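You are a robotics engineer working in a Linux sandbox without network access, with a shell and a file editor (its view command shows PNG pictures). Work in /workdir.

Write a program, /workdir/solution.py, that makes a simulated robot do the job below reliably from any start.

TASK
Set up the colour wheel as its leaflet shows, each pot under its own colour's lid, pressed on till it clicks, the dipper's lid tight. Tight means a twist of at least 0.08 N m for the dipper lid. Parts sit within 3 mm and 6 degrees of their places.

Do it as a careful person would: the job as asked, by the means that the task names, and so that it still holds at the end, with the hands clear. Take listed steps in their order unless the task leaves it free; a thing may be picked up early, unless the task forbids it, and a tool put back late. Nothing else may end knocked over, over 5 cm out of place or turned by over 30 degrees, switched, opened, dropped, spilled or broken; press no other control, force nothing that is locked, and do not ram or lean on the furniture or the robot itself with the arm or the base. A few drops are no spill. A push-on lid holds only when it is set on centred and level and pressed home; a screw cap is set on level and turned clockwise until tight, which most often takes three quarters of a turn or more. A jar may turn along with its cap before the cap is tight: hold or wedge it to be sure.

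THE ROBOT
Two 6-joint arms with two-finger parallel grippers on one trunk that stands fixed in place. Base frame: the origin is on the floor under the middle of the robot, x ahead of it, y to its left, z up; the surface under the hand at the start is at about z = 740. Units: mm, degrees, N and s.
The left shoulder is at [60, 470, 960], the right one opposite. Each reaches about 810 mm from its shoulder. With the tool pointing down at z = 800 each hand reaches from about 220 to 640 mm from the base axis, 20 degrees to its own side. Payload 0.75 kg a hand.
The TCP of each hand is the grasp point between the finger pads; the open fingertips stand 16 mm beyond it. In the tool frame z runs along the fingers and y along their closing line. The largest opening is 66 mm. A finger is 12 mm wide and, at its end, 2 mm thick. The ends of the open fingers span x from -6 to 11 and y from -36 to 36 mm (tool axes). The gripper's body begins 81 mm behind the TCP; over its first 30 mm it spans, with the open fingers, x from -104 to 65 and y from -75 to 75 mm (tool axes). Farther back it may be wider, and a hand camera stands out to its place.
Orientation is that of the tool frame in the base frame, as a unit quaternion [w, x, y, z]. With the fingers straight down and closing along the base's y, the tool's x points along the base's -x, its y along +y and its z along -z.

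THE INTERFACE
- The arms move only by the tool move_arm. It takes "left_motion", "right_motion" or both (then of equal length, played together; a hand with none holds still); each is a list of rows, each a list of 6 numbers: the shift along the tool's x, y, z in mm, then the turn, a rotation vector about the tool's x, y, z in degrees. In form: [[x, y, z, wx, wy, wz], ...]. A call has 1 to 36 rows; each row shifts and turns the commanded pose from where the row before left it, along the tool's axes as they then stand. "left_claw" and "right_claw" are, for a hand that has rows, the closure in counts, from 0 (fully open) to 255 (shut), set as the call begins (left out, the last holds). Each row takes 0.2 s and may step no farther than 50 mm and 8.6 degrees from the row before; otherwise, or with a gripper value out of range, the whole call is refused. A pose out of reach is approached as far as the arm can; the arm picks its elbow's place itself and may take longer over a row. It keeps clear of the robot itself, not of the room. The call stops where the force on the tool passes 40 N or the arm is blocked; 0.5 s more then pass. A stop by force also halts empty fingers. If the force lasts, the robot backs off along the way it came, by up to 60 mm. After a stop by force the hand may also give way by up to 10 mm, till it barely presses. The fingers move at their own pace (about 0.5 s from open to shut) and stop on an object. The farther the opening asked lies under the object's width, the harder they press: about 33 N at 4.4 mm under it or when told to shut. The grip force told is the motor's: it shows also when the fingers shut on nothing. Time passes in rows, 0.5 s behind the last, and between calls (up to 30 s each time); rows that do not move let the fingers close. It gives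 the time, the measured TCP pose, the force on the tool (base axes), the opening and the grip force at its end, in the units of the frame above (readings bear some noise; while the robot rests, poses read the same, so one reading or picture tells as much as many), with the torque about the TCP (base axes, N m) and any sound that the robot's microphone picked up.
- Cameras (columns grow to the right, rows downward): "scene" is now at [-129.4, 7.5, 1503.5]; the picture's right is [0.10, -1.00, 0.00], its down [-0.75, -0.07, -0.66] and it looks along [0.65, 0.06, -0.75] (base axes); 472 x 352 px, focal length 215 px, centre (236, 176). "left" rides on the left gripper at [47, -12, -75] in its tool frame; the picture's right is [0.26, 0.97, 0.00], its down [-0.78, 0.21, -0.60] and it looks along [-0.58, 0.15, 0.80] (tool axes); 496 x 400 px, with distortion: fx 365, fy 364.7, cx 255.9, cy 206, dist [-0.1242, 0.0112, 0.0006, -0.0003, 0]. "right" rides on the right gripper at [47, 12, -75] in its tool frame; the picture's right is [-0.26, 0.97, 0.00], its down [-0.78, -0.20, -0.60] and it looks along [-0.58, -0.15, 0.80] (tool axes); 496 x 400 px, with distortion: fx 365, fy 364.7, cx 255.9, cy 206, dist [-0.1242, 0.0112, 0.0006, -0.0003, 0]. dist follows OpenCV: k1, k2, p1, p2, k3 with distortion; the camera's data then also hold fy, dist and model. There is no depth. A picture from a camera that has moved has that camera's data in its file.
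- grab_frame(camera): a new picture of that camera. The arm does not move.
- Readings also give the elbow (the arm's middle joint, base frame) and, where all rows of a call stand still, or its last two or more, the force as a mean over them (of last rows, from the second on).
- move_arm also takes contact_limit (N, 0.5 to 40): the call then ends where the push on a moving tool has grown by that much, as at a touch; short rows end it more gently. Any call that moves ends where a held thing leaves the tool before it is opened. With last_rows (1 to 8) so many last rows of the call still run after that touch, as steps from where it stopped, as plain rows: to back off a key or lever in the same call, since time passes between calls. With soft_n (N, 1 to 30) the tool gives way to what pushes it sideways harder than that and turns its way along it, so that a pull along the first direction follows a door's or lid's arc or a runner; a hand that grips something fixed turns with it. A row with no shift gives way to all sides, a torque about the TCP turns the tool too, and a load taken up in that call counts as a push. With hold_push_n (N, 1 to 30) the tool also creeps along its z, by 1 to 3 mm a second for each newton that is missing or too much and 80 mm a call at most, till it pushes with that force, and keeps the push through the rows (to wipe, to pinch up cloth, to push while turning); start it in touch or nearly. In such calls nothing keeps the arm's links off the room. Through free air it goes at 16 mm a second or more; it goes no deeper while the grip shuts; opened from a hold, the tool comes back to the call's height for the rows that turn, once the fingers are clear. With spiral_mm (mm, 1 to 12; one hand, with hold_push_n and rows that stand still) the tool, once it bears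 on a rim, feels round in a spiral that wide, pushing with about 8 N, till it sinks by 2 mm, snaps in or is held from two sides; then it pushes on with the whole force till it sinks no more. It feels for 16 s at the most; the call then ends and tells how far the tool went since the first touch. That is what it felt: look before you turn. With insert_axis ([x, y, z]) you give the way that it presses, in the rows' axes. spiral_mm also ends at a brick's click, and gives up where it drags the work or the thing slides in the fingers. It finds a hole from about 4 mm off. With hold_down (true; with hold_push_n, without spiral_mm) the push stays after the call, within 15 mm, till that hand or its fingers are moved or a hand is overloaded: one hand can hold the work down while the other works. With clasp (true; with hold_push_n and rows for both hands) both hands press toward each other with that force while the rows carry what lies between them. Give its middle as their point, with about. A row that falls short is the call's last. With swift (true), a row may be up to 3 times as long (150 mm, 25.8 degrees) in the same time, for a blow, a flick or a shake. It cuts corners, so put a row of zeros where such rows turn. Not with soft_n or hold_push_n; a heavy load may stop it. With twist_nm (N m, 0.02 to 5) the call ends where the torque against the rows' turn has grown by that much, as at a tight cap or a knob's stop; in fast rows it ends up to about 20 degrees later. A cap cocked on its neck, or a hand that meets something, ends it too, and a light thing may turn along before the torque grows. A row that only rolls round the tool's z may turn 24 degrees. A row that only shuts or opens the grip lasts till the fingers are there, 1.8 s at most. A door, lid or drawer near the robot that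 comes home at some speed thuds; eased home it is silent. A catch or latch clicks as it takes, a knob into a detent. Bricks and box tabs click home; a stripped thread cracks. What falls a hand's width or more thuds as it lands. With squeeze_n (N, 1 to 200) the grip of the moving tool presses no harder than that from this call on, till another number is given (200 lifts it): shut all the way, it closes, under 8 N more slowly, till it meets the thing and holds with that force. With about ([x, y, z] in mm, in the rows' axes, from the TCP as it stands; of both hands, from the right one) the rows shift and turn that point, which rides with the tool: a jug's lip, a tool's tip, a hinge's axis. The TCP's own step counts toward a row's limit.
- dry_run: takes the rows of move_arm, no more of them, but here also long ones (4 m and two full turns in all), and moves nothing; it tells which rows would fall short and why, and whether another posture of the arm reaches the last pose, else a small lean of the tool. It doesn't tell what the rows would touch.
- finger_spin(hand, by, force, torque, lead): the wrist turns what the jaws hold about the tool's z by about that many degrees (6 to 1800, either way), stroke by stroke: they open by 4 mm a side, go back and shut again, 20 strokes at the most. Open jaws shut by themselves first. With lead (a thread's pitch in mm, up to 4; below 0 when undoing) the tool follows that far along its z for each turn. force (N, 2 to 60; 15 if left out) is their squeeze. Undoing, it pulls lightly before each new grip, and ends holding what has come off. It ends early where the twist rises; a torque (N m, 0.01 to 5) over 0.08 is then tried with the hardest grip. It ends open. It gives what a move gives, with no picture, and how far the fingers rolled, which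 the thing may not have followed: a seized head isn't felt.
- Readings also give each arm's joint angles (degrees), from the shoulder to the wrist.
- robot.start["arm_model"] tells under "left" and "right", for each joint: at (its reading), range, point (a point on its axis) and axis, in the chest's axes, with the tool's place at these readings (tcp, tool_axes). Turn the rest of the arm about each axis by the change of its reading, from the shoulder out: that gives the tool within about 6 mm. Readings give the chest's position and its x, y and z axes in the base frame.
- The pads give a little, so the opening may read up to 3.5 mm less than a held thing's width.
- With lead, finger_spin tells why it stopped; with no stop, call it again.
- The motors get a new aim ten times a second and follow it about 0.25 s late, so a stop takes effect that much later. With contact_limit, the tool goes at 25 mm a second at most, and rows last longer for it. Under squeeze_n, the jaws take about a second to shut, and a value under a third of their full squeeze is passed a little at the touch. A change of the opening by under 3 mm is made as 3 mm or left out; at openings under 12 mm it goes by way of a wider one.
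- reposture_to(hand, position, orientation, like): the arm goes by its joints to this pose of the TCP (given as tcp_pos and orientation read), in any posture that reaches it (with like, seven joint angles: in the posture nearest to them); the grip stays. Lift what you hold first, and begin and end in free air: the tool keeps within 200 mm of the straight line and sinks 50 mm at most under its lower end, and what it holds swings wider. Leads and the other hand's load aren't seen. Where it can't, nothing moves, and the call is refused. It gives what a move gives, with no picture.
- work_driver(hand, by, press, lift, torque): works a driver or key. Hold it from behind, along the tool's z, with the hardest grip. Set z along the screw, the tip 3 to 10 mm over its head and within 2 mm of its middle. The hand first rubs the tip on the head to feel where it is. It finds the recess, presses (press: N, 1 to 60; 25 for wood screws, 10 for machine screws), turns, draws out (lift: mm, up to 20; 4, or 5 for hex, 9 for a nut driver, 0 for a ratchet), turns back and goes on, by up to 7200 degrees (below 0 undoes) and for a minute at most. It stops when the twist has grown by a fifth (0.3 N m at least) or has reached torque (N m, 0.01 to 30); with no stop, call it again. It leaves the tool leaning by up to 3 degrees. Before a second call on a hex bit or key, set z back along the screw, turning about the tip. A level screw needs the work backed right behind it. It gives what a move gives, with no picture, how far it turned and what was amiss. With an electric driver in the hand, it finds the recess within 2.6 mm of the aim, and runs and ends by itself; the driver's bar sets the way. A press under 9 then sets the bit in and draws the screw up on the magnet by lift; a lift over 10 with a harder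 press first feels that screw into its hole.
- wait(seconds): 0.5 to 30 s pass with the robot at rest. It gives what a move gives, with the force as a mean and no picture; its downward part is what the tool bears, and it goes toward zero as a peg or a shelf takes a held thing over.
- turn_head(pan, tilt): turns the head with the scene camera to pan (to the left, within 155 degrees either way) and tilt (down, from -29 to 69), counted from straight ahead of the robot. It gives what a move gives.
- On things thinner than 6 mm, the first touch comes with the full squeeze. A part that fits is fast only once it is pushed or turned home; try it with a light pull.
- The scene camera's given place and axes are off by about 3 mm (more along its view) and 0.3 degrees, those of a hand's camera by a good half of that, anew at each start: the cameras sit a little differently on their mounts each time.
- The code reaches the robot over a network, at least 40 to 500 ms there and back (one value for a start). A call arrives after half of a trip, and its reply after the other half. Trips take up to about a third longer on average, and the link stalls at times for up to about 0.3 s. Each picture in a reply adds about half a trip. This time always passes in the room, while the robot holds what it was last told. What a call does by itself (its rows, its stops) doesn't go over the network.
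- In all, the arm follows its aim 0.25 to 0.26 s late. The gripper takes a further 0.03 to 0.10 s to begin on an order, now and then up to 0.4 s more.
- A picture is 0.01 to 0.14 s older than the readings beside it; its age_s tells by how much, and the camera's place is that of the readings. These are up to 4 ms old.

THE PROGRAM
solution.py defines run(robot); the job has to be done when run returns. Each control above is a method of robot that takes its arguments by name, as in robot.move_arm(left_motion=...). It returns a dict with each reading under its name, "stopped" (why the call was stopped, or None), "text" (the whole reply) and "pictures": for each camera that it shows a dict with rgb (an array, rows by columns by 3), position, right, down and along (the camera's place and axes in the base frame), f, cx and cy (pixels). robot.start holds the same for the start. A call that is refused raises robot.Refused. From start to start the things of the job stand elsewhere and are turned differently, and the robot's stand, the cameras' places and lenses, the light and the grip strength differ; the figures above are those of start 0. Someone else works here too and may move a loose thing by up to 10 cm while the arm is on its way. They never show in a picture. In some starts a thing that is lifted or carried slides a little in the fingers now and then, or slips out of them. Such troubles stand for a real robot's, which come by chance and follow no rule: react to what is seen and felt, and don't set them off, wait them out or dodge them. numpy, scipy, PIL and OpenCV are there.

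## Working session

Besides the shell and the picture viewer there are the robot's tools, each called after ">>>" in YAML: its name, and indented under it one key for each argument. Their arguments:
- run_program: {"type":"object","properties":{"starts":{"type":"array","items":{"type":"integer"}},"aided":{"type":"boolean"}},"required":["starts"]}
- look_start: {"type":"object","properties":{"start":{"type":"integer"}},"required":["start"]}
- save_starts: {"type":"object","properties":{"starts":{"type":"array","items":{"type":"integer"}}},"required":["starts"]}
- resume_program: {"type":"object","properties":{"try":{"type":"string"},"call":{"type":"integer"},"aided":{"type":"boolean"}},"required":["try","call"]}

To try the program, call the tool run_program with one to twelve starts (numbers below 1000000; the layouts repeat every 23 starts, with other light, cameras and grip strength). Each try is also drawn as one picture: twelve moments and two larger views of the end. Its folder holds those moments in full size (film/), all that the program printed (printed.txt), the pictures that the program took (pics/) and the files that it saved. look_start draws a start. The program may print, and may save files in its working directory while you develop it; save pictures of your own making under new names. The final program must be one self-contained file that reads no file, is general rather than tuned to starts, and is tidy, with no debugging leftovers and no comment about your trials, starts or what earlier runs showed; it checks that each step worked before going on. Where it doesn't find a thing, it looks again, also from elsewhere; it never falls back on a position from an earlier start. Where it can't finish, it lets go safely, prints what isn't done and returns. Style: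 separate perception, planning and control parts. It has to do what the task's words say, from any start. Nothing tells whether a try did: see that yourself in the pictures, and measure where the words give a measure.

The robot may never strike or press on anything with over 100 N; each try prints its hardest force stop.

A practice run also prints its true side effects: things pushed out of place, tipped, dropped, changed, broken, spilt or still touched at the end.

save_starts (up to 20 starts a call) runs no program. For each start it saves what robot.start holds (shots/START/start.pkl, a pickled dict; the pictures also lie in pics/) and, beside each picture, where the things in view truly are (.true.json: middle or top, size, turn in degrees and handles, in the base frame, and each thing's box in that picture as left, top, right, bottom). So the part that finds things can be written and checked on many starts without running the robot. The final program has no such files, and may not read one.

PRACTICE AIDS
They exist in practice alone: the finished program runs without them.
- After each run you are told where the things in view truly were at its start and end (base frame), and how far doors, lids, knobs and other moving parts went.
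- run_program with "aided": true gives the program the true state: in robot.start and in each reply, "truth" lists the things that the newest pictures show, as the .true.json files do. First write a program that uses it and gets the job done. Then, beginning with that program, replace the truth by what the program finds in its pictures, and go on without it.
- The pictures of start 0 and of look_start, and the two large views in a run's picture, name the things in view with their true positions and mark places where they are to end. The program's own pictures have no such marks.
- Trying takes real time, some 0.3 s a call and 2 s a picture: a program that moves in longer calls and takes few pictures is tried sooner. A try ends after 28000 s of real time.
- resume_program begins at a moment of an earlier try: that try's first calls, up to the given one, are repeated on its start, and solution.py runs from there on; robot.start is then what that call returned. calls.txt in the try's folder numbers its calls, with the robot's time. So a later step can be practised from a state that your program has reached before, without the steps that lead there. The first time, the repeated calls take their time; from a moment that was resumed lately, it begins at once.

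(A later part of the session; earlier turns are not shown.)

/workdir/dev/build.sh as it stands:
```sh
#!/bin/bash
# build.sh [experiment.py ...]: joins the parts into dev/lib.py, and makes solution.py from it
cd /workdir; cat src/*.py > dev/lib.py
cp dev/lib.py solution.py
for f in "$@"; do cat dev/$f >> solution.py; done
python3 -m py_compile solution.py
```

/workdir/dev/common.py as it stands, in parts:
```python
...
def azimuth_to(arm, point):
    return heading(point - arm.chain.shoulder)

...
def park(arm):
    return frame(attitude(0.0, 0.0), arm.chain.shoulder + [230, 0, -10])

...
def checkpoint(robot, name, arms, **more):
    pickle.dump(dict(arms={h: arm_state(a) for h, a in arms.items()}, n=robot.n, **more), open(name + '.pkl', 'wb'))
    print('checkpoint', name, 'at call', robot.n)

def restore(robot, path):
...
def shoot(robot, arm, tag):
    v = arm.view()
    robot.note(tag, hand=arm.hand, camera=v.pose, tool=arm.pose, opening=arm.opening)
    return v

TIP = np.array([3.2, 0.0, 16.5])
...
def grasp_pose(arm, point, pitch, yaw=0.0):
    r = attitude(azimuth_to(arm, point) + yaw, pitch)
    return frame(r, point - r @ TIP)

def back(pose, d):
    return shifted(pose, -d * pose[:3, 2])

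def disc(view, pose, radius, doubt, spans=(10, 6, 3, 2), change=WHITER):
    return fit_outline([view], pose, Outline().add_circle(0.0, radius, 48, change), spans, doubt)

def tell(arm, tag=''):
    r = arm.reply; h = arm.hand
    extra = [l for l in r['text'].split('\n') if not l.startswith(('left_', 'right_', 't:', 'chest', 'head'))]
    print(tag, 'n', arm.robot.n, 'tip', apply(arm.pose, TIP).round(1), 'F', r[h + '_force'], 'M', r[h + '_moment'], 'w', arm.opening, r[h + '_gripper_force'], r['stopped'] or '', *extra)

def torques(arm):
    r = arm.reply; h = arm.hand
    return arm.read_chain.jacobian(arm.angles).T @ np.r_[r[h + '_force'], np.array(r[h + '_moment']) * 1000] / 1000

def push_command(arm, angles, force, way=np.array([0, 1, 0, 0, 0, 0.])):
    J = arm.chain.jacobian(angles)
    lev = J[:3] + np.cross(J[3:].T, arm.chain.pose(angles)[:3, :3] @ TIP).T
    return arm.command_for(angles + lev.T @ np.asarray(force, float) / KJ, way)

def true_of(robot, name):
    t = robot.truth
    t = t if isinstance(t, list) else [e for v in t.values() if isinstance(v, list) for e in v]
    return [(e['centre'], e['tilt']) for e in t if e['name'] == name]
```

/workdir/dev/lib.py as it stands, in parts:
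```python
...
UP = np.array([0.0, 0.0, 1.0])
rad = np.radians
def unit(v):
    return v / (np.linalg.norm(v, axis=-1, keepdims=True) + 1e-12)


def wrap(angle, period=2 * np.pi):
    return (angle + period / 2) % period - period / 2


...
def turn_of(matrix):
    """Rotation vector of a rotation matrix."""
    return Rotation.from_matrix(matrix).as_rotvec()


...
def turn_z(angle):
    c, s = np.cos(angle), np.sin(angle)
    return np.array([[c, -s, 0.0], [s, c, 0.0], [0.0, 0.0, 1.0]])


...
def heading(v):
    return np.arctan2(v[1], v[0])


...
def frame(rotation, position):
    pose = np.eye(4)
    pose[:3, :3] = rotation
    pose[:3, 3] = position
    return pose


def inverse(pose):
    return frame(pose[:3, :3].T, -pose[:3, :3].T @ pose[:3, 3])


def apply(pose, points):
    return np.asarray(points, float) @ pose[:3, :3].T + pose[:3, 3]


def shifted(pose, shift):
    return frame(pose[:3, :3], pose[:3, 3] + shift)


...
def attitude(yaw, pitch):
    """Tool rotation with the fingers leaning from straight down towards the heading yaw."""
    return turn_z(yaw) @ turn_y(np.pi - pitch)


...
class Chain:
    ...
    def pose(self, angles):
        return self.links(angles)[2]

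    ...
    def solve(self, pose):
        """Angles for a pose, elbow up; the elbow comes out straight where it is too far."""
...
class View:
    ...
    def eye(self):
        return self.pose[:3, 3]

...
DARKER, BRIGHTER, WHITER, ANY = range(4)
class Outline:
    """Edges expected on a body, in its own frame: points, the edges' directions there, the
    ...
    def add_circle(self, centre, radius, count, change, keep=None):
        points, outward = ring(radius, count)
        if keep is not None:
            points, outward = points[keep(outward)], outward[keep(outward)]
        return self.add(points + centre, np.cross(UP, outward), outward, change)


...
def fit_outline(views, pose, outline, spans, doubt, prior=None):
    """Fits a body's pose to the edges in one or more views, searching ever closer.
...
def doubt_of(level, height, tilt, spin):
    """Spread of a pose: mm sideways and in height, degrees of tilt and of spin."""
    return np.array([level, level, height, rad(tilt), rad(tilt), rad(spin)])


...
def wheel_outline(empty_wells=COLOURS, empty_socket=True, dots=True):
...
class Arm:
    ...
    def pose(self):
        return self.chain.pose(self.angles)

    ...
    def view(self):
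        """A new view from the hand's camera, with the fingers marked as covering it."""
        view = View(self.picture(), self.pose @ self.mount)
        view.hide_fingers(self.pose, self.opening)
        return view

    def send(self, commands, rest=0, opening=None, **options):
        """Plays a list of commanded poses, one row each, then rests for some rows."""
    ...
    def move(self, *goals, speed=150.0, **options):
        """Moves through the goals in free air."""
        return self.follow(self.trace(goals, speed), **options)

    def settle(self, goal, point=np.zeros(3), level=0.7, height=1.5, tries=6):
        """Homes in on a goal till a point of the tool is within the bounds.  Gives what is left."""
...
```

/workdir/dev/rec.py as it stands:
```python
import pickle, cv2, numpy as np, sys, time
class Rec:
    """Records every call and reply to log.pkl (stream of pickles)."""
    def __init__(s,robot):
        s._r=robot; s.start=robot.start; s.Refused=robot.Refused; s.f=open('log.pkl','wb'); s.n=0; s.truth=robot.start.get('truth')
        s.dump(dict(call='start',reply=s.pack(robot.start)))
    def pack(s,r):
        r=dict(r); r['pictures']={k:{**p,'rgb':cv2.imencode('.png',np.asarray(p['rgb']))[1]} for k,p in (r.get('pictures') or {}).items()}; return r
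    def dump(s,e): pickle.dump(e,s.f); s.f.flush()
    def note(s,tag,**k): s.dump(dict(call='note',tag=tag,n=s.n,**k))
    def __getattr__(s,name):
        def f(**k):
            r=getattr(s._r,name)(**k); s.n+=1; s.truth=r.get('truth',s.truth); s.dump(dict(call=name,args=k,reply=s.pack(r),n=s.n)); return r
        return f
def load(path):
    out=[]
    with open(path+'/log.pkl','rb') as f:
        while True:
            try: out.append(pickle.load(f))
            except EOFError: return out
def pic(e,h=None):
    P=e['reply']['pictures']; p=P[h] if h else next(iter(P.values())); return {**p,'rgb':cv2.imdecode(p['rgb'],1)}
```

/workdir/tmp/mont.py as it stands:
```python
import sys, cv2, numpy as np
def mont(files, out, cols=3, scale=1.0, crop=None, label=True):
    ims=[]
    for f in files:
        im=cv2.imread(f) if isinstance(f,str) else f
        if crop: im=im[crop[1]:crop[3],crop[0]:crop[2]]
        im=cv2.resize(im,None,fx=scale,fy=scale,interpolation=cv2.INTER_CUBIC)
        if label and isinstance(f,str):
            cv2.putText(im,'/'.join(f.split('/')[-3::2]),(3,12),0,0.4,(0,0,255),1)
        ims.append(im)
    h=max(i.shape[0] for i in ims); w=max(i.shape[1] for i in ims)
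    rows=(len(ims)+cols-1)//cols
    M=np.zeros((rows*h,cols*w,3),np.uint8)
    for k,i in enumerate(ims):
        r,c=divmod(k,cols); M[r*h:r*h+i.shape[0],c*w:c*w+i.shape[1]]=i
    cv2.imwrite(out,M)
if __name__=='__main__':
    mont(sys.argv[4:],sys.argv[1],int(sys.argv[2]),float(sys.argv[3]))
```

```bash
cd /workdir && sed -i 's/^KJ = .*/KJ = np.array([60., 240., 250., 40., 115., 10.]) * 1000/' dev/common.py && python3 - <<'EOF'
s=open('/workdir/dev/common.py').read()
s=s.replace("not l.startswith(('left_', 'right_', 't:', 'chest', 'head'))","not l.startswith(('left', 'right', 't:', 'chest', 'head', 'stop'))")
s=s.replace("r['stopped'] or ''","(r['stopped'] or '')[:90]")
open('/workdir/dev/common.py','w').write(s)
EOF
cat > dev/x_c2.py <<'EOF'

def run(robot):
    robot = Rec(robot)
    arms, s = restore(robot, '010_start0/pot'); wheel = s['wheel']; pot = s['pot']
    L, R = arms['left'], arms['right']
    g = grasp_pose(R, np.array([560, -330, 754.]), rad(20))
    R.move(shifted(g, [0, 0, 80]), g, opening=0)
    R.settle(g, TIP)
    q0 = R.angles.copy()
    base = R.read_chain.solve(push_command(R, q0, (0, 0, -18)))
    for j, d in ((0, 0), (0, 1), (0, -1), (0, 1), (3, 1.2), (3, -1.2), (3, 1.2), (4, 1), (4, -1), (5, 3), (5, -3), (0, 0)):
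        R.send([R.read_chain.pose(base + rad(d) * np.eye(6)[j])], rest=2)
        print(j, d, R.reply['right_force'], 'tau', torques(R), 'lag', np.degrees(R.read_chain.solve(R.command) - R.angles), 'dq', np.degrees(R.angles - q0))
    R.move(shifted(g, [0, 0, 80]), opening=66)
    pitch = rad(19)
    top = frame(np.eye(3), [542, -81, 762])
    R.move(back(grasp_pose(R, top[:3, 3] - [0, 0, 6], pitch), 60))
    f = disc(shoot(robot, R, 'lid'), top, 12.55, doubt_of(4, 0.7, 0.5, 0.01)); top = f.pose; print('lid', top[:3, 3], f.matched)
    g = grasp_pose(R, top[:3, 3] - [0, 0, 6.5], pitch)
    R.move(g, speed=80., opening=48); print(R.settle(g, TIP)); tell(R, 'at lid')
    R.send([], rest=5, opening=0); tell(R, 'shut')
    R.move(shifted(g, [0, 0, 80])); tell(R, 'up')
    held = inverse(g) @ top
    f = disc(shoot(robot, R, 'lid'), R.pose @ held, 12.55, doubt_of(4, 3, 5, 0.01)); held = inverse(R.pose) @ f.pose; print('held', held[:3, 3], held[:3, 2], f.matched)
    def place_pose(arm, held, point):
        r = attitude(azimuth_to(arm, point), pitch)
        return frame(r, point - r @ held[:3, 3])
    p = place_pose(R, held, pot[:3, 3] + [0, 0, 10 + 3])
    R.move(shifted(p, [0, 0, 22]))
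    v = shoot(robot, R, 'lid')
    f = disc(v, R.pose @ held, 12.55, doubt_of(4, 3, 5, 0.01)); held = inverse(R.pose) @ f.pose; print('held', held[:3, 3], held[:3, 2], f.matched)
    f = disc(v, pot, 11.6, doubt_of(2, 0.7, 0.5, 0.01)); print('pot', f.pose[:3, 3], f.pose[:3, 3] - pot[:3, 3], f.matched); pot = f.pose
    checkpoint(robot, 'lid', arms, wheel=wheel, pot=pot, held=held)
    p = place_pose(R, held, pot[:3, 3] + [0, 0, 10 + 2])
    R.move(p, speed=60.); print('settle', R.settle(p, held[:3, 3]))
    def where(): return (apply(R.pose, held[:3, 3]) - pot[:3, 3]).round(1)
    for dz in (3, 5, 7):
        R.move(shifted(p, [0, 0, -dz]), speed=20., learn=False); print('   top', where(), R.reply['right_force'])
    q0 = R.angles.copy()
    for F in (2, 4, 6, 9, 12, 15, 18, 21, 24, 27):
        R.send([push_command(R, q0, (0, 0, -F))], rest=1); tell(R, '%d %s' % (F, where()))
    print(R.reply['text'], R.reply.keys())
    R.send([push_command(R, R.angles, (0, 0, 0))], rest=1)
    f = disc(shoot(robot, R, 'lid'), R.pose @ held, 12.55, doubt_of(4, 3, 5, 0.01)); held = inverse(R.pose) @ f.pose; print('held', held[:3, 3], held[:3, 2], f.matched)
    R.send([], rest=3, opening=44); tell(R, 'open')
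    R.move(back(R.pose, 60), speed=80.)
    f = disc(shoot(robot, R, 'lid'), f.pose, 12.55, doubt_of(4, 3, 5, 0.01)); print('placed', f.pose[:3, 3] - pot[:3, 3], f.pose[:3, 2], true_of(robot, 'purple pot lid'), true_of(robot, 'purple paint pot'))
EOF
dev/build.sh common.py x_c2.py
```

```text
(no output)
```

>>> resume_program:
  try: "010_start0"
  call: 110
  aided: true

```text
start 0: the program ran to its end; ended at 196 s after 54 calls; force stops 5, the hardest at 49 N; side effects: none; picture: runs/011_start0/film.png
truly, at the start (base frame, mm): colour wheel disc middle [510.0, 60.0, 760.0], turned -90.0 degrees; yellow paint pot middle [450.0, 260.0, 769.0], turned -123.0 degrees; orange paint pot middle [628.0, 281.0, 769.0], turned -147.0 degrees; red paint pot middle [454.0, 404.0, 769.0], turned -104.0 degrees; pink paint pot middle [653.0, 107.0, 769.0], turned -71.0 degrees; purple paint pot middle [399.0, 198.0, 769.0], turned -167.0 degrees; blue paint pot middle [400.0, 396.0, 769.0], turned 170.0 degrees; teal paint pot middle [438.0, 317.0, 769.0], turned 11.0 degrees; green paint pot middle [344.0, 302.0, 757.0], turned 43.0 degrees; water dipper middle [639.0, 360.0, 777.0], turned 64.0 degrees; yellow pot lid middle [326.0, -266.0, 745.0], turned -18.0 degrees; orange pot lid middle [443.0, -296.0, 757.0], turned 68.0 degrees; red pot lid middle [645.0, -132.0, 757.0], turned -36.0 degrees; pink pot lid middle [388.0, -81.0, 753.0], turned 71.0 degrees; purple pot lid middle [542.0, -81.0, 757.0], turned 103.0 degrees; blue pot lid middle [433.0, -156.0, 757.0], turned -90.0 degrees
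truly, at the end (base frame, mm): colour wheel disc middle [511.0, 60.0, 760.0], turned -90.0 degrees; yellow paint pot middle [450.0, 260.0, 769.0], turned -123.0 degrees; orange paint pot middle [628.0, 281.0, 769.0], turned -147.0 degrees; red paint pot middle [454.0, 404.0, 769.0], turned -104.0 degrees; pink paint pot middle [653.0, 107.0, 769.0], turned -71.0 degrees; purple paint pot middle [443.0, 59.0, 774.0], turned -175.0 degrees; blue paint pot middle [400.0, 396.0, 769.0], turned 170.0 degrees; teal paint pot middle [438.0, 317.0, 769.0], turned 11.0 degrees; green paint pot middle [344.0, 302.0, 757.0], turned 43.0 degrees; water dipper middle [639.0, 360.0, 777.0], turned 64.0 degrees; yellow pot lid middle [326.0, -266.0, 745.0], turned -18.0 degrees; orange pot lid middle [443.0, -296.0, 757.0], turned 68.0 degrees; pink pot lid middle [388.0, -81.0, 753.0], turned 71.0 degrees; purple pot lid middle [443.0, 59.0, 790.0], turned 117.0 degrees; blue pot lid middle [433.0, -156.0, 757.0], turned -90.0 degrees; teal pot lid middle [363.0, -143.0, 745.0], turned 8.0 degrees
0.1, -0.05, -0.02] w 31.5 33.0 
4 [0.8 0.9 4.6] n 151 tip [442.8  59.8 789.8] F [-5.6, -7.7, 6.3] M [0.09, 0.0, 0.01] w 31.5 32.7 
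6 [1.  1.2 4.5] n 152 tip [443.   60.2 789.8] F [-1.0, 0.1, 8.7] M [-0.09, 0.03, -0.07] w 31.5 32.8 
9 [1.  1.3 4.3] n 153 tip [443.   60.2 789.5] F [-4.6, -4.6, 12.5] M [0.02, -0.03, -0.03] w 31.5 33.1 
12 [0.8 1.2 3.3] n 154 tip [442.8  60.1 788.5] F [-0.6, 0.4, 14.9] M [-0.13, 0.07, -0.04] w 31.5 32.4  heard: snap
15 [0.6 0.9 3.2] n 155 tip [442.6  59.9 788.4] F [2.0, 3.2, 18.6] M [0.01, 0.05, -0.02] w 31.5 33.0 
18 [0.7 0.8 3.1] n 156 tip [442.7  59.8 788.3] F [1.6, 2.4, 20.0] M [-0.06, 0.05, -0.05] w 31.5 32.9 
21 [0.6 0.3 3.2] n 157 tip [442.6  59.2 788.4] F [-3.9, -4.8, 22.0] M [0.19, -0.1, 0.03] w 31.5 33.0 
24 [0.5 0.1 2.1] n 158 tip [442.5  59.  787.4] F [-4.9, -5.1, 23.1] M [0.18, -0.1, -0.05] w 31.5 33.6 
27 [ 0.3 -0.1 -1.3] n 159 tip [442.4  58.9 783.9] F [3.4, 5.0, 23.9] M [-0.01, -0.01, -0.03] w 31.5 32.6 
t: 190.3
left_tcp_pos: [286.0, 469.5, 950.8]
left_orientation: [0.005, -0.02, 1.0, -0.007]
left_force: [0.2, -0.4, -0.6]
left_moment: [0.01, 0.03, 0.02]
left_gripper_width: 41.4
left_gripper_force: 0.2
left_joint angles: [-0.6, -21.6, 0.0, 133.2, 0.9, 67.9, 1.3]
left_elbow: [5.0, 468.8, 1260.9]
right_tcp_pos: [441.0, 58.2, 801.0]
right_orientation: [0.15, -0.451, 0.877, 0.073]
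right_force: [3.4, 5.0, 23.9]
right_moment: [-0.01, -0.01, -0.03]
right_gripper_width: 31.5
right_gripper_force: 32.6
right_joint angles: [54.3, 61.6, 0.0, 40.2, -0.5, 59.2, 0.1]
right_elbow: [230.0, -233.0, 1051.0]
right joints allow a turn about the tool's z of: [170.0, -170.0]
chest position: [-0.3, 0.1, 959.9]
chest axes: [[1.0, 0.0, 0.0003], [0.0, 1.0, 0.0], [-0.0003, 0.0, 1.0]]
head pan, tilt: [5.5, 49.0]
stops so far: 5, the hardest at 49 N dict_keys(['stopped', 'text', 't', 'left_tcp_pos', 'left_orientation', 'left_force', 'left_moment', 'left_gripper_width', 'left_gripper_force', 'left_joint angles', 'left_elbow', 'right_tcp_pos', 'right_orientation', 'right_force', 'right_moment', 'right_gripper_width', 'right_gripper_force', 'right_joint angles', 'right_elbow', "right joints allow a turn about the tool's z of", 'chest position', 'chest axes', 'head pan, tilt', 'stops so far', 'truth', 'pictures'])
held [ 0.57 -0.19  9.83] [-0.32 -0.03 -0.95] 8
open n 162 tip [442.6  59.  783.6] F [4.0, 5.2, -0.6] M [-0.04, 0.08, 0.0] w 43.7 0.0 
placed [0.5  0.34 2.89] [-0.01 -0.01  1.  ] [([443.0, 59.0, 790.0], 0)] [([443.0, 59.0, 774.0], 0)]
```

```bash
cd /workdir; cut -c1-200 runs/011_start0/printed.txt | head -40
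```

```text
0 0 [-7.9, -2.8, 24.9] tau [ -0.3  -11.1   -3.71   0.01   0.07   0.02] lag [-0.13  2.32  1.54 -1.84 -0.12  1.33] dq [-0.05  0.27 -0.39  0.1   0.5  -0.21]
0 1 [-5.5, -3.9, 27.2] tau [ -1.22 -12.52  -5.01  -0.15  -0.33   0.05] lag [ 0.81  2.32  1.54 -1.56 -0.09  0.99] dq [ 0.01  0.27 -0.39 -0.18  0.47  0.12]
0 -1 [-4.4, 1.0, 26.9] tau [  1.08 -12.76  -5.8    0.31  -0.68   0.04] lag [-0.97  2.34  1.41 -2.59  0.19  1.59] dq [-0.22  0.25 -0.26  0.86  0.19 -0.48]
0 1 [-4.9, -2.4, 24.7] tau [ -0.55 -11.63  -4.89  -0.06  -0.56   0.03] lag [ 0.75  2.35  1.41 -1.26  0.16  0.59] dq [ 0.06  0.23 -0.25 -0.47  0.22  0.52]
3 1.2 [-2.6, -2.6, 22.9] tau [ -0.87 -11.    -5.11  -0.17  -0.74  -0.07] lag [ 0.05  2.35  1.44 -1.49  0.09  1.09] dq [-0.24  0.24 -0.29  0.95  0.29  0.02]
3 -1.2 [-4.1, -0.7, 23.8] tau [  0.2  -11.3   -5.02   0.1   -0.63   0.03] lag [-0.4   2.35  1.43 -1.77  0.16  0.69] dq [ 0.21  0.24 -0.28 -1.17  0.22  0.42]
3 1.2 [-1.6, -1.2, 22.6] tau [ -0.34 -11.07  -5.52  -0.05  -0.94  -0.04] lag [ 0.04  2.35  1.42 -1.4   0.16  0.78] dq [-0.22  0.24 -0.27  0.86  0.21  0.33]
4 1 [0.2, -0.2, 19.7] tau [ -0.2  -10.24  -5.77   0.12  -1.41   0.08] lag [ 0.    2.36  1.41 -2.48  1.15  1.1 ] dq [-0.19  0.23 -0.26  0.74  0.22  0.02]
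4 -1 [-8.3, -2.7, 24.4] tau [ -0.23 -10.66  -3.31   0.03   0.27   0.05] lag [-0.16  2.35  1.42 -1.74 -0.79  1.13] dq [-0.03  0.24 -0.27  0.    0.17 -0.01]
5 3 [-3.3, 0.0, 22.6] tau [  0.49 -10.92  -5.1    0.1   -0.78  -0.03] lag [-0.05  2.35  1.42 -1.96  0.2   1.4 ] dq [-0.13  0.23 -0.27  0.23  0.18  2.71]
5 -3 [-1.9, -0.5, 21.9] tau [ -0.06 -10.73  -5.33   0.11  -0.91   0.08] lag [-0.14  2.35  1.43 -2.05  0.19  1.01] dq [-0.04  0.24 -0.28  0.31  0.19 -2.89]
0 0 [-0.7, -1.6, 21.8] tau [ -0.66 -10.89  -5.68  -0.08  -1.12  -0.02] lag [-0.16  2.35  1.4  -1.77  0.27  1.3 ] dq [-0.03  0.23 -0.25  0.03  0.11 -0.19]
lid [542.43 -80.78 762.21] 48
[ 0.08  0.64 -1.07]
at lid n 135 tip [542.4 -81.4 756.8] F [-2.2, -1.4, 1.8] M [0.04, 0.02, 0.05] w 47.9 0.1 
shut n 136 tip [542.6 -82.  756.1] F [-2.7, -2.4, 2.5] M [0.07, 0.05, 0.03] w 31.5 32.7 
up n 137 tip [540.5 -83.8 829.6] F [-0.6, -0.9, -3.0] M [-0.01, -0.04, -0.02] w 31.5 32.8 
held [ 1.11  0.08 10.38] [-0.32 -0.01 -0.95] 47
held [ 1.13  0.09 10.34] [-0.32 -0.01 -0.95] 47
pot [441.89  58.99 791.76] [ 0.57 -1.56  0.12] 30
checkpoint lid at call 140
settle [ 0.36 -0.12 -0.04]
   top [1.3 0.4 8.9] [6.6, 10.2, -1.3]
   top [0.1 0.2 7.9] [-0.9, -0.9, 1.2]
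   top [0.6 0.3 4.8] [-3.4, -4.9, 2.4]
2 [0.6 0.4 4.7] n 150 tip [442.7  59.3 790. ] F [-5.6, -8.0, 3.9] M [0.1, -0.05, -0.02] w 31.5 33.0 
4 [0.8 0.9 4.6] n 151 tip [442.8  59.8 789.8] F [-5.6, -7.7, 6.3] M [0.09, 0.0, 0.01] w 31.5 32.7 
6 [1.  1.2 4.5] n 152 tip [443.   60.2 789.8] F [-1.0, 0.1, 8.7] M [-0.09, 0.03, -0.07] w 31.5 32.8 
9 [1.  1.3 4.3] n 153 tip [443.   60.2 789.5] F [-4.6, -4.6, 12.5] M [0.02, -0.03, -0.03] w 31.5 33.1 
12 [0.8 1.2 3.3] n 154 tip [442.8  60.1 788.5] F [-0.6, 0.4, 14.9] M [-0.13, 0.07, -0.04] w 31.5 32.4  heard: snap
15 [0.6 0.9 3.2] n 155 tip [442.6  59.9 788.4] F [2.0, 3.2, 18.6] M [0.01, 0.05, -0.02] w 31.5 33.0 
18 [0.7 0.8 3.1] n 156 tip [442.7  59.8 788.3] F [1.6, 2.4, 20.0] M [-0.06, 0.05, -0.05] w 31.5 32.9 
21 [0.6 0.3 3.2] n 157 tip [442.6  59.2 788.4] F [-3.9, -4.8, 22.0] M [0.19, -0.1, 0.03] w 31.5 33.0 
24 [0.5 0.1 2.1] n 158 tip [442.5  59.  787.4] F [-4.9, -5.1, 23.1] M [0.18, -0.1, -0.05] w 31.5 33.6 
27 [ 0.3 -0.1 -1.3] n 159 tip [442.4  58.9 783.9] F [3.4, 5.0, 23.9] M [-0.01, -0.01, -0.03] w 31.5 32.6 
t: 190.3
left_tcp_pos: [286.0, 469.5, 950.8]
left_orientation: [0.005, -0.02, 1.0, -0.007]
left_force: [0.2, -0.4, -0.6]
left_moment: [0.01, 0.03, 0.02]
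```

```bash
cd /workdir && sed -i 's/^KJ = .*/KJ = np.array([60., 240., 250., 25., 110., 10.]) * 1000/' dev/common.py && cat >> dev/common.py <<'EOF'

def cap_outline(view, pose):
    toward = (view.eye - pose[:3, 3]) @ pose[:3, :3]
    toward = unit(toward * [1, 1, 0])
    return (Outline().add_circle(0.0, 23.95, 60, BRIGHTER, lambda o: o @ toward < 0.1)
            .add_circle(-11.5 * UP, 24.0, 60, BRIGHTER, lambda o: o @ toward > 0.3))

def rim_outline(view, pose):
    toward = (view.eye - pose[:3, 3]) @ pose[:3, :3]
    toward = unit(toward * [1, 1, 0])
    return Outline().add_circle(0.0, 19.1, 60, ANY).add_circle(0.0, 20.45, 60, ANY, lambda o: o @ toward < 0.0)
EOF
cat > dev/x_c3.py <<'EOF'

def run(robot):
    robot = Rec(robot)
    arms, s = restore(robot, '009_start0/cal'); wheel = s['wheel']
    L, R = arms['left'], arms['right']
    pitch = rad(12)
    top = frame(turn_z(rad(34)), [638, 360.4, 801.7])
    L.move(back(grasp_pose(L, top[:3, 3] - [0, 0, 20], pitch), 70))
    f = fit_outline([shoot(robot, L, 'dipper')], top, rim_outline, (2, 2), doubt_of(2, 0.7, 0.5, 0.01)); top = f.pose; print('dipper', top[:3, 3], f.matched)
    g = grasp_pose(L, top[:3, 3] - [0, 0, 20], pitch)
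    L.move(g, speed=80.); print(L.settle(g, TIP)); tell(L, 'at dipper')
    L.send([], rest=5, opening=0); tell(L, 'shut')
    held = inverse(L.pose) @ top; held[1, 3] = 0
    shoot(robot, L, 'dipper')
    L.move(shifted(g, [0, 0, 70])); tell(L, 'up')
    def place_pose(lift):
        want = azimuth_to(L, wheel[:3, 3])
        p = wheel @ frame(np.eye(3), [0, 0, 49.5 + lift]) @ inverse(held)
        k = np.round(wrap(want - heading(p[:3, 2])) / (np.pi / 3))
        return wheel @ frame(turn_z(k * np.pi / 3), [0, 0, 49.5 + lift]) @ inverse(held)
    L.move(place_pose(55), place_pose(25))
    v = shoot(robot, L, 'dipper')
    f = fit_outline([v], L.pose @ held, rim_outline, (3, 2, 2), doubt_of(1, 1, 1, 0.01)); print('held', held[:3, 3], (inverse(L.pose) @ f.pose)[:3, 3], f.matched, true_of(robot, 'water dipper'))
    held = inverse(L.pose) @ f.pose
    p = place_pose(3)
    L.move(p, speed=60.); print('settle', L.settle(p, held[:3, 3]))
    for dz in (4, 8, 12, 16, 19):
        L.move(shifted(p, [0, 0, -dz]), speed=20., learn=False); print('   foot', (apply(L.pose @ held, [0, 0, -49.5]) - wheel[:3, 3]).round(1), L.reply['left_force'], L.reply['stopped'])
    L.send([], rest=3, opening=60); tell(L, 'open')
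    L.move(back(L.pose, 70), speed=80.)
    f = fit_outline([shoot(robot, L, 'dipper')], wheel @ frame(np.eye(3), [0, 0, 37.5]), rim_outline, (3, 2, 2), doubt_of(2, 1, 1, 0.01)); print('placed', f.pose[:3, 3] - wheel[:3, 3], true_of(robot, 'water dipper'))
    rim = f.pose
    L.move(shifted(L.pose, [0, 0, 40]), park(L), speed=220., opening=66)
    pitch = rad(32)
    top = frame(np.eye(3), [658.4, -232.2, 764])
    R.move(back(grasp_pose(R, top[:3, 3] - [0, 0, 7], pitch), 60))
    f = fit_outline([shoot(robot, R, 'cap')], top, cap_outline, (8, 4, 2), doubt_of(4, 0.7, 0.5, 0.01)); top = f.pose; print('cap', top[:3, 3], f.matched)
    g = grasp_pose(R, top[:3, 3] - [0, 0, 7], pitch)
    R.move(g, speed=80.); print(R.settle(g, TIP)); tell(R, 'at cap')
    R.send([], rest=5, opening=0); tell(R, 'shut')
    held = inverse(R.pose) @ top; held[1, 3] = 0
    R.move(shifted(g, [0, 0, 90])); tell(R, 'up')
    def place_pose(arm, held, point):
        r = attitude(azimuth_to(arm, point), pitch)
        return frame(r, point - r @ held[:3, 3])
    p = place_pose(R, held, rim[:3, 3] + [0, 0, 12 + 2])
    R.move(shifted(p, [0, 0, 25]))
    f = fit_outline([shoot(robot, R, 'cap')], R.pose @ held, cap_outline, (6, 3, 2), doubt_of(2, 2, 2, 0.01)); print('held', held[:3, 3], (inverse(R.pose) @ f.pose)[:3, 3], f.matched)
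    held = inverse(R.pose) @ f.pose
    p = place_pose(R, held, rim[:3, 3] + [0, 0, 12 + 2])
    R.move(p, speed=60.); print('settle', R.settle(p, held[:3, 3]))
    def where(): return (apply(R.pose, held[:3, 3]) - rim[:3, 3]).round(1)
    for dz in (3, 6, 9, 12):
        R.move(shifted(p, [0, 0, -dz]), speed=20., learn=False); tell(R, str(where()))
    checkpoint(robot, 'capon', arms, wheel=wheel, rim=rim, held=held)
    q0 = R.angles.copy()
    for F in (2, 5, 0):
        R.send([push_command(R, q0, (0, 0, -F))], rest=1); tell(R, '%d %s' % (F, where()))
    R.send([], rest=3, opening=64); tell(R, 'open')
    R.move(back(R.pose, 60), speed=80.)
    f = fit_outline([shoot(robot, R, 'cap')], shifted(rim, [0, 0, 5]), cap_outline, (10, 6, 3, 2), doubt_of(3, 3, 3, 0.01)); print('cap on', f.pose[:3, 3] - rim[:3, 3], f.pose[:3, 2], f.matched, true_of(robot, 'dipper lid'))
    R.move(shifted(R.pose, [0, 0, 40]), park(R), speed=220., opening=66)
    checkpoint(robot, 'cap', arms, wheel=wheel, rim=rim, cap=f.pose)
EOF
dev/build.sh common.py x_c3.py
```

```text
(no output)
```

>>> resume_program:
  try: "009_start0"
  call: 40
  aided: true

```text
start 0: the program ran to its end; ended at 132 s after 58 calls; force stops 0; side effects: none; picture: runs/012_start0/film.png
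truly, at the start (base frame, mm): colour wheel disc middle [510.0, 60.0, 760.0], turned -90.0 degrees; yellow paint pot middle [450.0, 260.0, 769.0], turned -123.0 degrees; orange paint pot middle [628.0, 281.0, 769.0], turned -147.0 degrees; red paint pot middle [454.0, 404.0, 769.0], turned -104.0 degrees; pink paint pot middle [653.0, 107.0, 769.0], turned -71.0 degrees; purple paint pot middle [399.0, 198.0, 769.0], turned -167.0 degrees; blue paint pot middle [400.0, 396.0, 769.0], turned 170.0 degrees; teal paint pot middle [438.0, 317.0, 769.0], turned 11.0 degrees; green paint pot middle [344.0, 302.0, 757.0], turned 43.0 degrees; water dipper middle [639.0, 360.0, 777.0], turned 64.0 degrees; yellow pot lid middle [326.0, -266.0, 745.0], turned -18.0 degrees; orange pot lid middle [443.0, -296.0, 757.0], turned 68.0 degrees; red pot lid middle [645.0, -132.0, 757.0], turned -36.0 degrees; pink pot lid middle [388.0, -81.0, 753.0], turned 71.0 degrees; purple pot lid middle [542.0, -81.0, 757.0], turned 103.0 degrees; blue pot lid middle [433.0, -156.0, 757.0], turned -90.0 degrees
truly, at the end (base frame, mm): colour wheel disc middle [510.0, 60.0, 760.0], turned -90.0 degrees; yellow paint pot middle [450.0, 260.0, 769.0], turned -123.0 degrees; orange paint pot middle [628.0, 281.0, 769.0], turned -147.0 degrees; red paint pot middle [454.0, 404.0, 769.0], turned -105.0 degrees; pink paint pot middle [653.0, 107.0, 769.0], turned -72.0 degrees; purple paint pot middle [399.0, 198.0, 769.0], turned -167.0 degrees; blue paint pot middle [400.0, 396.0, 769.0], turned 170.0 degrees; teal paint pot middle [438.0, 317.0, 769.0], turned 11.0 degrees; green paint pot middle [344.0, 302.0, 757.0], turned 43.0 degrees; water dipper middle [510.0, 60.0, 782.0],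 turned 30.0 degrees; yellow pot lid middle [326.0, -266.0, 745.0], turned -18.0 degrees; orange pot lid middle [443.0, -296.0, 757.0], turned 68.0 degrees; red pot lid middle [645.0, -132.0, 757.0], turned -36.0 degrees; pink pot lid middle [388.0, -81.0, 753.0], turned 71.0 degrees; purple pot lid middle [542.0, -81.0, 757.0], turned 103.0 degrees; blue pot lid middle [433.0, -156.0, 757.0], turned -90.0 degrees
dipper [638.29 360.43 801.83] 54
[1.33 0.37 0.99]
at dipper n 49 tip [637.  360.1 780.8] F [-0.1, 0.2, -1.5] M [0.01, -0.08, 0.02] w 66.1 0.0 
shut n 50 tip [637.4 361.1 781.7] F [0.5, -0.3, -0.6] M [0.04, -0.06, 0.04] w 43.3 33.1 
up n 52 tip [639.2 361.3 847.8] F [0.6, -0.1, -2.6] M [-0.04, -0.05, 0.0] w 43.3 32.6 
held [-1.78  0.   -3.03] [-1.76 -0.07 -3.51] 66 [([512.0, 59.0, 826.0], 1)]
settle [ 0.7   1.02 -0.29]
   foot [-0.8  1.3 -2.6] [0.1, 0.5, 0.9] None
   foot [-0.4  0.8 -7.2] [3.0, -2.9, 0.4] None
   foot [ 0.7  0.1 -7.2] [-0.7, 1.2, 1.0] None
   foot [  0.5  -0.  -10.6] [-0.3, 0.7, 1.0] None
   foot [  0.3  -0.1 -12.8] [-5.2, 5.3, 3.8] None
open n 67 tip [508.6  60.6 785.2] F [-0.2, 0.7, -0.6] M [0.03, -0.07, 0.02] w 59.3 0.0 
placed [-0.09 -0.29 37.19] [([510.0, 60.0, 782.0], 0)]
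cap [ 658.84 -232.37  763.84] 45
[-0.04  0.14  1.47]
at cap n 79 tip [ 658.9 -232.5  755.4] F [7.0, 3.7, -4.0] M [0.03, -0.05, -0.03] w 66.1 0.0 
shut n 80 tip [ 657.7 -233.3  755.6] F [1.6, 1.1, -0.5] M [-0.01, -0.06, 0.02] w 47.9 32.9 
up n 81 tip [ 656.7 -233.4  842.6] F [-1.1, -0.1, -2.7] M [0.0, -0.07, -0.03] w 47.9 32.8 
held [-2.25  0.   10.2 ] [-1.99 -0.02  9.87] 43
settle [-0.26  0.1   1.03]
[ 0.3 -0.7  8.9] n 88 tip [509.2  58.7 806.7] F [8.1, 9.2, -3.2] M [-0.07, -0.01, 0.06] w 47.9 33.0 
[ 0.4 -0.9  8.9] n 89 tip [509.4  58.5 806.7] F [-5.8, -4.5, 0.8] M [0.1, -0.08, -0.01] w 47.9 33.1 
[ 0.7 -0.3  8.6] n 90 tip [509.7  59.2 806.5] F [-6.2, -8.1, 1.2] M [-0.07, 0.12, 0.03] w 47.9 32.9 
[2.  1.3 9.2] n 91 tip [511.1  60.8 807. ] F [-4.5, -5.3, 4.0] M [-0.1, 0.01, -0.06] w 47.5 32.4 
checkpoint capon at call 91
2 [2.  1.4 9.2] n 92 tip [511.   60.9 807. ] F [-3.7, -4.7, 4.6] M [0.0, 0.08, -0.01] w 47.5 32.9 
5 [1.8 1.3 9.1] n 93 tip [510.8  60.8 806.9] F [-6.9, -8.1, 6.8] M [0.13, -0.02, 0.07] w 47.5 32.8 
0 [2.8 2.4 9.6] n 94 tip [511.9  61.9 807.4] F [2.4, 4.1, 3.9] M [-0.13, 0.13, -0.01] w 47.5 32.5 
open n 95 tip [512.3  62.7 808. ] F [3.4, 4.2, 0.8] M [-0.07, 0.05, 0.01] w 63.5 0.0 
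cap on [ 0.07 -0.2   8.34] [-0.02 -0.01  1.  ] 38 []
checkpoint cap at call 98
```

```bash
cd /workdir; cut -c1-200 runs/012_start0/printed.txt | head -16; python3 tmp/mont.py tmp/a.png 4 0.9 $(ls runs/012_start0/pics/*.png | grep -v 000_ | tail -8)
```

```text
dipper [638.29 360.43 801.83] 54
[1.33 0.37 0.99]
at dipper n 49 tip [637.  360.1 780.8] F [-0.1, 0.2, -1.5] M [0.01, -0.08, 0.02] w 66.1 0.0 
shut n 50 tip [637.4 361.1 781.7] F [0.5, -0.3, -0.6] M [0.04, -0.06, 0.04] w 43.3 33.1 
up n 52 tip [639.2 361.3 847.8] F [0.6, -0.1, -2.6] M [-0.04, -0.05, 0.0] w 43.3 32.6 
held [-1.78  0.   -3.03] [-1.76 -0.07 -3.51] 66 [([512.0, 59.0, 826.0], 1)]
settle [ 0.7   1.02 -0.29]
   foot [-0.8  1.3 -2.6] [0.1, 0.5, 0.9] None
   foot [-0.4  0.8 -7.2] [3.0, -2.9, 0.4] None
   foot [ 0.7  0.1 -7.2] [-0.7, 1.2, 1.0] None
   foot [  0.5  -0.  -10.6] [-0.3, 0.7, 1.0] None
   foot [  0.3  -0.1 -12.8] [-5.2, 5.3, 3.8] None
open n 67 tip [508.6  60.6 785.2] F [-0.2, 0.7, -0.6] M [0.03, -0.07, 0.02] w 59.3 0.0 
placed [-0.09 -0.29 37.19] [([510.0, 60.0, 782.0], 0)]
cap [ 658.84 -232.37  763.84] 45
[-0.04  0.14  1.47]
```

View /workdir/tmp/a.png

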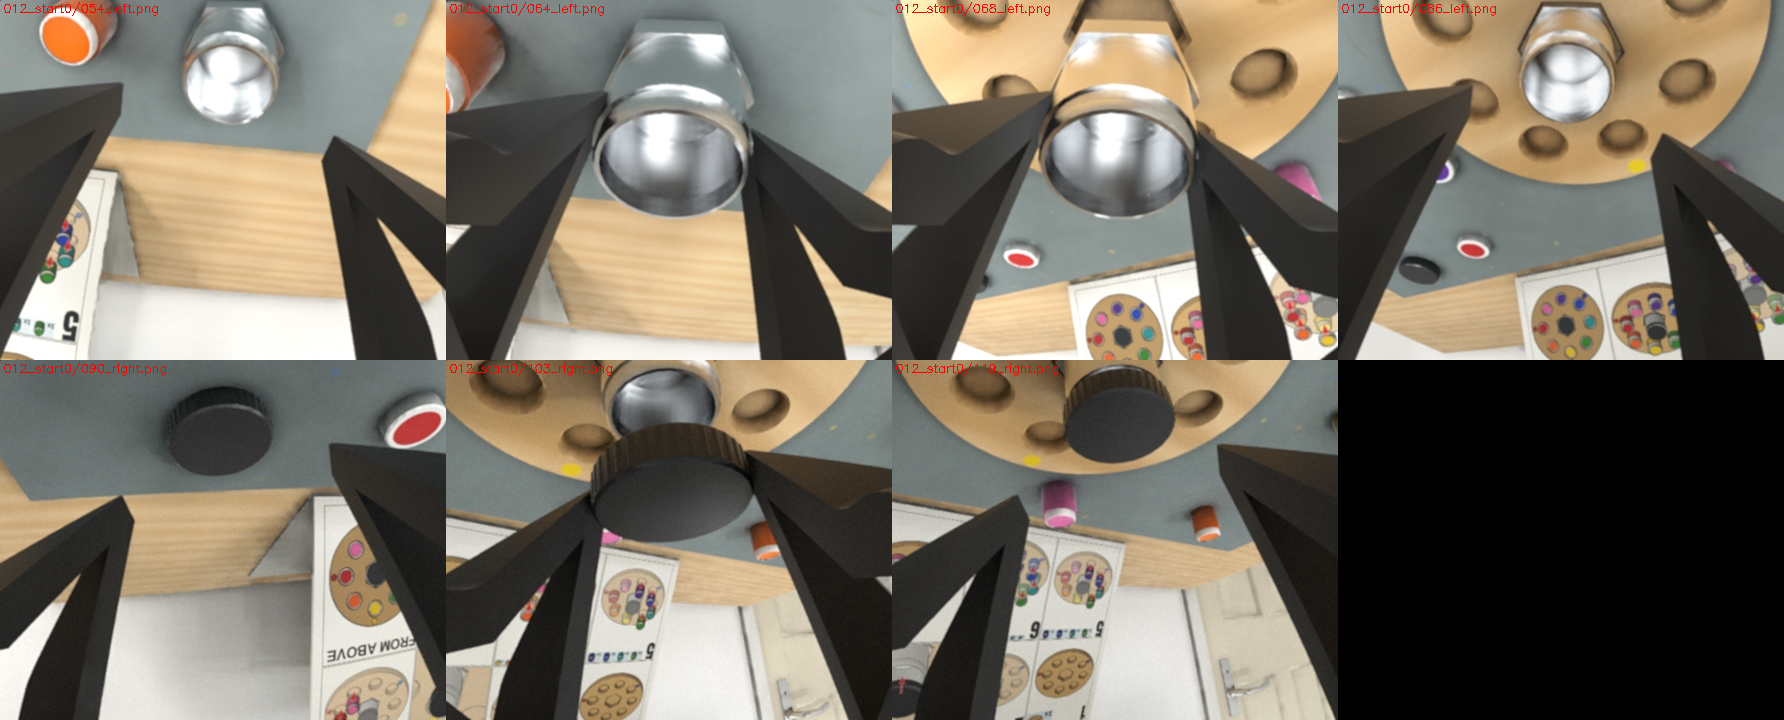

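```bash
cd /workdir && cat > dev/x_c4.py <<'EOF'

def run(robot):
    robot = Rec(robot)
    arms, s = restore(robot, '012_start0/cap'); wheel = s['wheel']; rim = s['rim']; cap = s['cap']
    L, R = arms['left'], arms['right']
    pitch = rad(13)
    tight = False
    for stroke in range(9):
        g = grasp_pose(L, cap[:3, 3] - [0, 0, 6], pitch, rad(40))
        L.move(back(g, 45), opening=66)
        v = shoot(robot, L, 'cap')
        f = fit_outline([v], frame(np.eye(3), cap[:3, 3]), cap_outline, (6, 3, 2), doubt_of(3, 2, 2, 0.01)); cap = f.pose
        w = fit_outline([v], wheel, wheel_outline(empty_socket=False), (8, 4, 2), doubt_of(3, 0.5, 0.2, 3))
        print('stroke', stroke, 'cap', cap[:3, 3] - rim[:3, 3], cap[:3, 2], f.matched, 'wheel', w.pose[:3, 3], np.degrees(heading(w.pose[:3, 0])).round(2))
        if tight: break
        g = grasp_pose(L, cap[:3, 3] - [0, 0, 6], pitch, rad(40))
        L.move(g, speed=80.); L.settle(g, TIP, level=1.0)
        L.send([], rest=4, opening=0)
        centre = apply(L.pose, TIP); start = L.pose
        out = []
        for k in range(1, 9):
            cmds = []
            for a in (k * 10 - 5, k * 10):
                r = turn_z(-rad(a)) @ start[:3, :3]
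                q = L.chain.solve(frame(r, centre - r @ TIP))
                way = np.sign(q - L.angles) * [1, 0, 0, 1, 0, 1] + [0, 1, 0, 0, 0, 0]
                cmds.append(push_command(L, q, (0, 0, -5), way))
            L.send(cmds)
            turned = -np.degrees(turn_of(L.pose[:3, :3] @ start[:3, :3].T))[2]
            m = L.reply['left_moment'][2]
            heard = [l for l in L.reply['text'].split('\n') if l.startswith('heard')]
            out.append('%.0f:%.2f z%.1f F%s %s' % (turned, m, (apply(L.pose, TIP) - centre)[2], np.round(L.reply['left_force']).astype(int), ' '.join(heard)))
            if m > 0.22: tight = True; break
        print('  ', *out, sep='| ')
        L.send([push_command(L, L.angles, (0, 0, 0), np.zeros(6))])
        L.send([], rest=2, opening=62)
        L.move(back(L.pose, 45))
    print(robot.truth)
EOF
dev/build.sh common.py x_c4.py
```

```text
(no output)
```

>>> resume_program:
  try: "012_start0"
  call: 98
  aided: true

```text
start 0: the program ran to its end; ended at 267 s after 114 calls; force stops 0; side effects: none; picture: runs/013_start0/film.png
truly, at the start (base frame, mm): colour wheel disc middle [510.0, 60.0, 760.0], turned -90.0 degrees; yellow paint pot middle [450.0, 260.0, 769.0], turned -123.0 degrees; orange paint pot middle [628.0, 281.0, 769.0], turned -147.0 degrees; red paint pot middle [454.0, 404.0, 769.0], turned -104.0 degrees; pink paint pot middle [653.0, 107.0, 769.0], turned -71.0 degrees; purple paint pot middle [399.0, 198.0, 769.0], turned -167.0 degrees; blue paint pot middle [400.0, 396.0, 769.0], turned 170.0 degrees; teal paint pot middle [438.0, 317.0, 769.0], turned 11.0 degrees; green paint pot middle [344.0, 302.0, 757.0], turned 43.0 degrees; water dipper middle [639.0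, 360.0, 777.0], turned 64.0 degrees; yellow pot lid middle [326.0, -266.0, 745.0], turned -18.0 degrees; orange pot lid middle [443.0, -296.0, 757.0], turned 68.0 degrees; red pot lid middle [645.0, -132.0, 757.0], turned -36.0 degrees; pink pot lid middle [388.0, -81.0, 753.0], turned 71.0 degrees; purple pot lid middle [542.0, -81.0, 757.0], turned 103.0 degrees; blue pot lid middle [433.0, -156.0, 757.0], turned -90.0 degrees
truly, at the end (base frame, mm): colour wheel disc middle [511.0, 59.0, 760.0], turned -90.0 degrees; yellow paint pot middle [450.0, 260.0, 769.0], turned -123.0 degrees; orange paint pot middle [628.0, 281.0, 769.0], turned -147.0 degrees; red paint pot middle [454.0, 404.0, 769.0], turned -104.0 degrees; pink paint pot middle [653.0, 107.0, 769.0], turned -71.0 degrees; purple paint pot middle [399.0, 198.0, 769.0], turned -167.0 degrees; blue paint pot middle [400.0, 396.0, 769.0], turned 170.0 degrees; teal paint pot middle [438.0, 317.0, 769.0], turned 11.0 degrees; green paint pot middle [344.0, 302.0, 757.0], turned 43.0 degrees; water dipper middle [511.0, 59.0, 782.0], turned 28.0 degrees; yellow pot lid middle [326.0, -266.0, 745.0], turned -18.0 degrees; orange pot lid middle [443.0, -296.0, 757.0], turned 68.0 degrees; red pot lid middle [645.0, -132.0, 757.0], turned -36.0 degrees; pink pot lid middle [388.0, -81.0, 753.0], turned 71.0 degrees; purple pot lid middle [542.0, -81.0, 757.0], turned 103.0 degrees; blue pot lid middle [433.0, -156.0, 757.0], turned -90.0 degrees
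3 z-0.8 F[ 3 -3 10] | 50:0.15 z-0.8 F[-3  1  5] | 60:0.19 z-1.2 F[-5  4  7] | 69:0.65 z-1.9 F[-6  3  7] 
stroke 7 cap [ 0.27 -0.23  4.52] [0.02 0.   1.  ] 46 wheel [510.7   59.71 768.51] 0.29
[{'name': 'colour wheel disc', 'centre': [511.0, 59.0, 760.0], 'size': [202.0, 202.0, 17.0], 'yaw': -90.0, 'tilt': 0, 'foot_top_z': [752.0, 769.0]}, {'name': 'yellow paint pot', 'centre': [450.0, 260.0, 769.0], 'size': [30.0, 30.0, 34.0], 'yaw': -123.0, 'tilt': 0, 'foot_top_z': [752.0, 786.0]}, {'name': 'orange paint pot', 'centre': [628.0, 281.0, 769.0], 'size': [30.0, 30.0, 34.0], 'yaw': -147.0, 'tilt': 0, 'foot_top_z': [752.0, 786.0]}, {'name': 'red paint pot', 'centre': [454.0, 404.0, 769.0], 'size': [30.0, 30.0, 34.0], 'yaw': -104.0, 'tilt': 0, 'foot_top_z': [752.0, 786.0]}, {'name': 'pink paint pot', 'centre': [653.0, 107.0, 769.0], 'size': [30.0, 30.0, 34.0], 'yaw': -71.0, 'tilt': 0, 'foot_top_z': [752.0, 786.0]}, {'name': 'purple paint pot', 'centre': [399.0, 198.0, 769.0], 'size': [30.0, 30.0, 34.0], 'yaw': -167.0, 'tilt': 0, 'foot_top_z': [752.0, 786.0]}, {'name': 'blue paint pot', 'centre': [400.0, 396.0, 769.0], 'size': [30.0, 30.0, 34.0], 'yaw': 170.0, 'tilt': 0, 'foot_top_z': [752.0, 786.0]}, {'name': 'teal paint pot', 'centre': [438.0, 317.0, 769.0], 'size': [30.0, 30.0, 34.0], 'yaw': 11.0, 'tilt': 0, 'foot_top_z': [752.0, 786.0]}, {'name': 'green paint pot', 'centre': [344.0, 302.0, 757.0], 'size': [30.0, 30.0, 34.0], 'yaw': 43.0, 'tilt': 0, 'foot_top_z': [740.0, 774.0]}, {'name': 'water dipper', 'centre': [511.0, 59.0, 782.0], 'size': [46.0, 53.0, 49.0], 'yaw': 28.0, 'tilt': 0, 'foot_top_z': [757.0, 806.0]}, {'name': 'yellow pot lid', 'centre': [326.0, -266.0, 745.0], 'size': [33.0, 33.0, 10.0], 'yaw': -18.0, 'tilt': 0, 'foot_top_z': [740.0, 750.0]}, {'name': 'orange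 pot lid', 'centre': [443.0, -296.0, 757.0], 'size': [33.0, 33.0, 10.0], 'yaw': 68.0, 'tilt': 0, 'foot_top_z': [752.0, 762.0]}, {'name': 'pink pot lid', 'centre': [388.0, -81.0, 753.0], 'size': [33.0, 33.0, 10.0], 'yaw': 71.0, 'tilt': 34, 'foot_top_z': [737.0, 770.0]}, {'name': 'purple pot lid', 'centre': [542.0, -81.0, 757.0], 'size': [33.0, 33.0, 10.0], 'yaw': 103.0, 'tilt': 0, 'foot_top_z': [752.0, 762.0]}, {'name': 'blue pot lid', 'centre': [433.0, -156.0, 757.0], 'size': [33.0, 33.0, 10.0], 'yaw': -90.0, 'tilt': 0, 'foot_top_z': [752.0, 762.0]}, {'name': 'teal pot lid', 'centre': [363.0, -143.0, 745.0], 'size': [33.0, 33.0, 10.0], 'yaw': 8.0, 'tilt': 0, 'foot_top_z': [740.0, 750.0]}]
```

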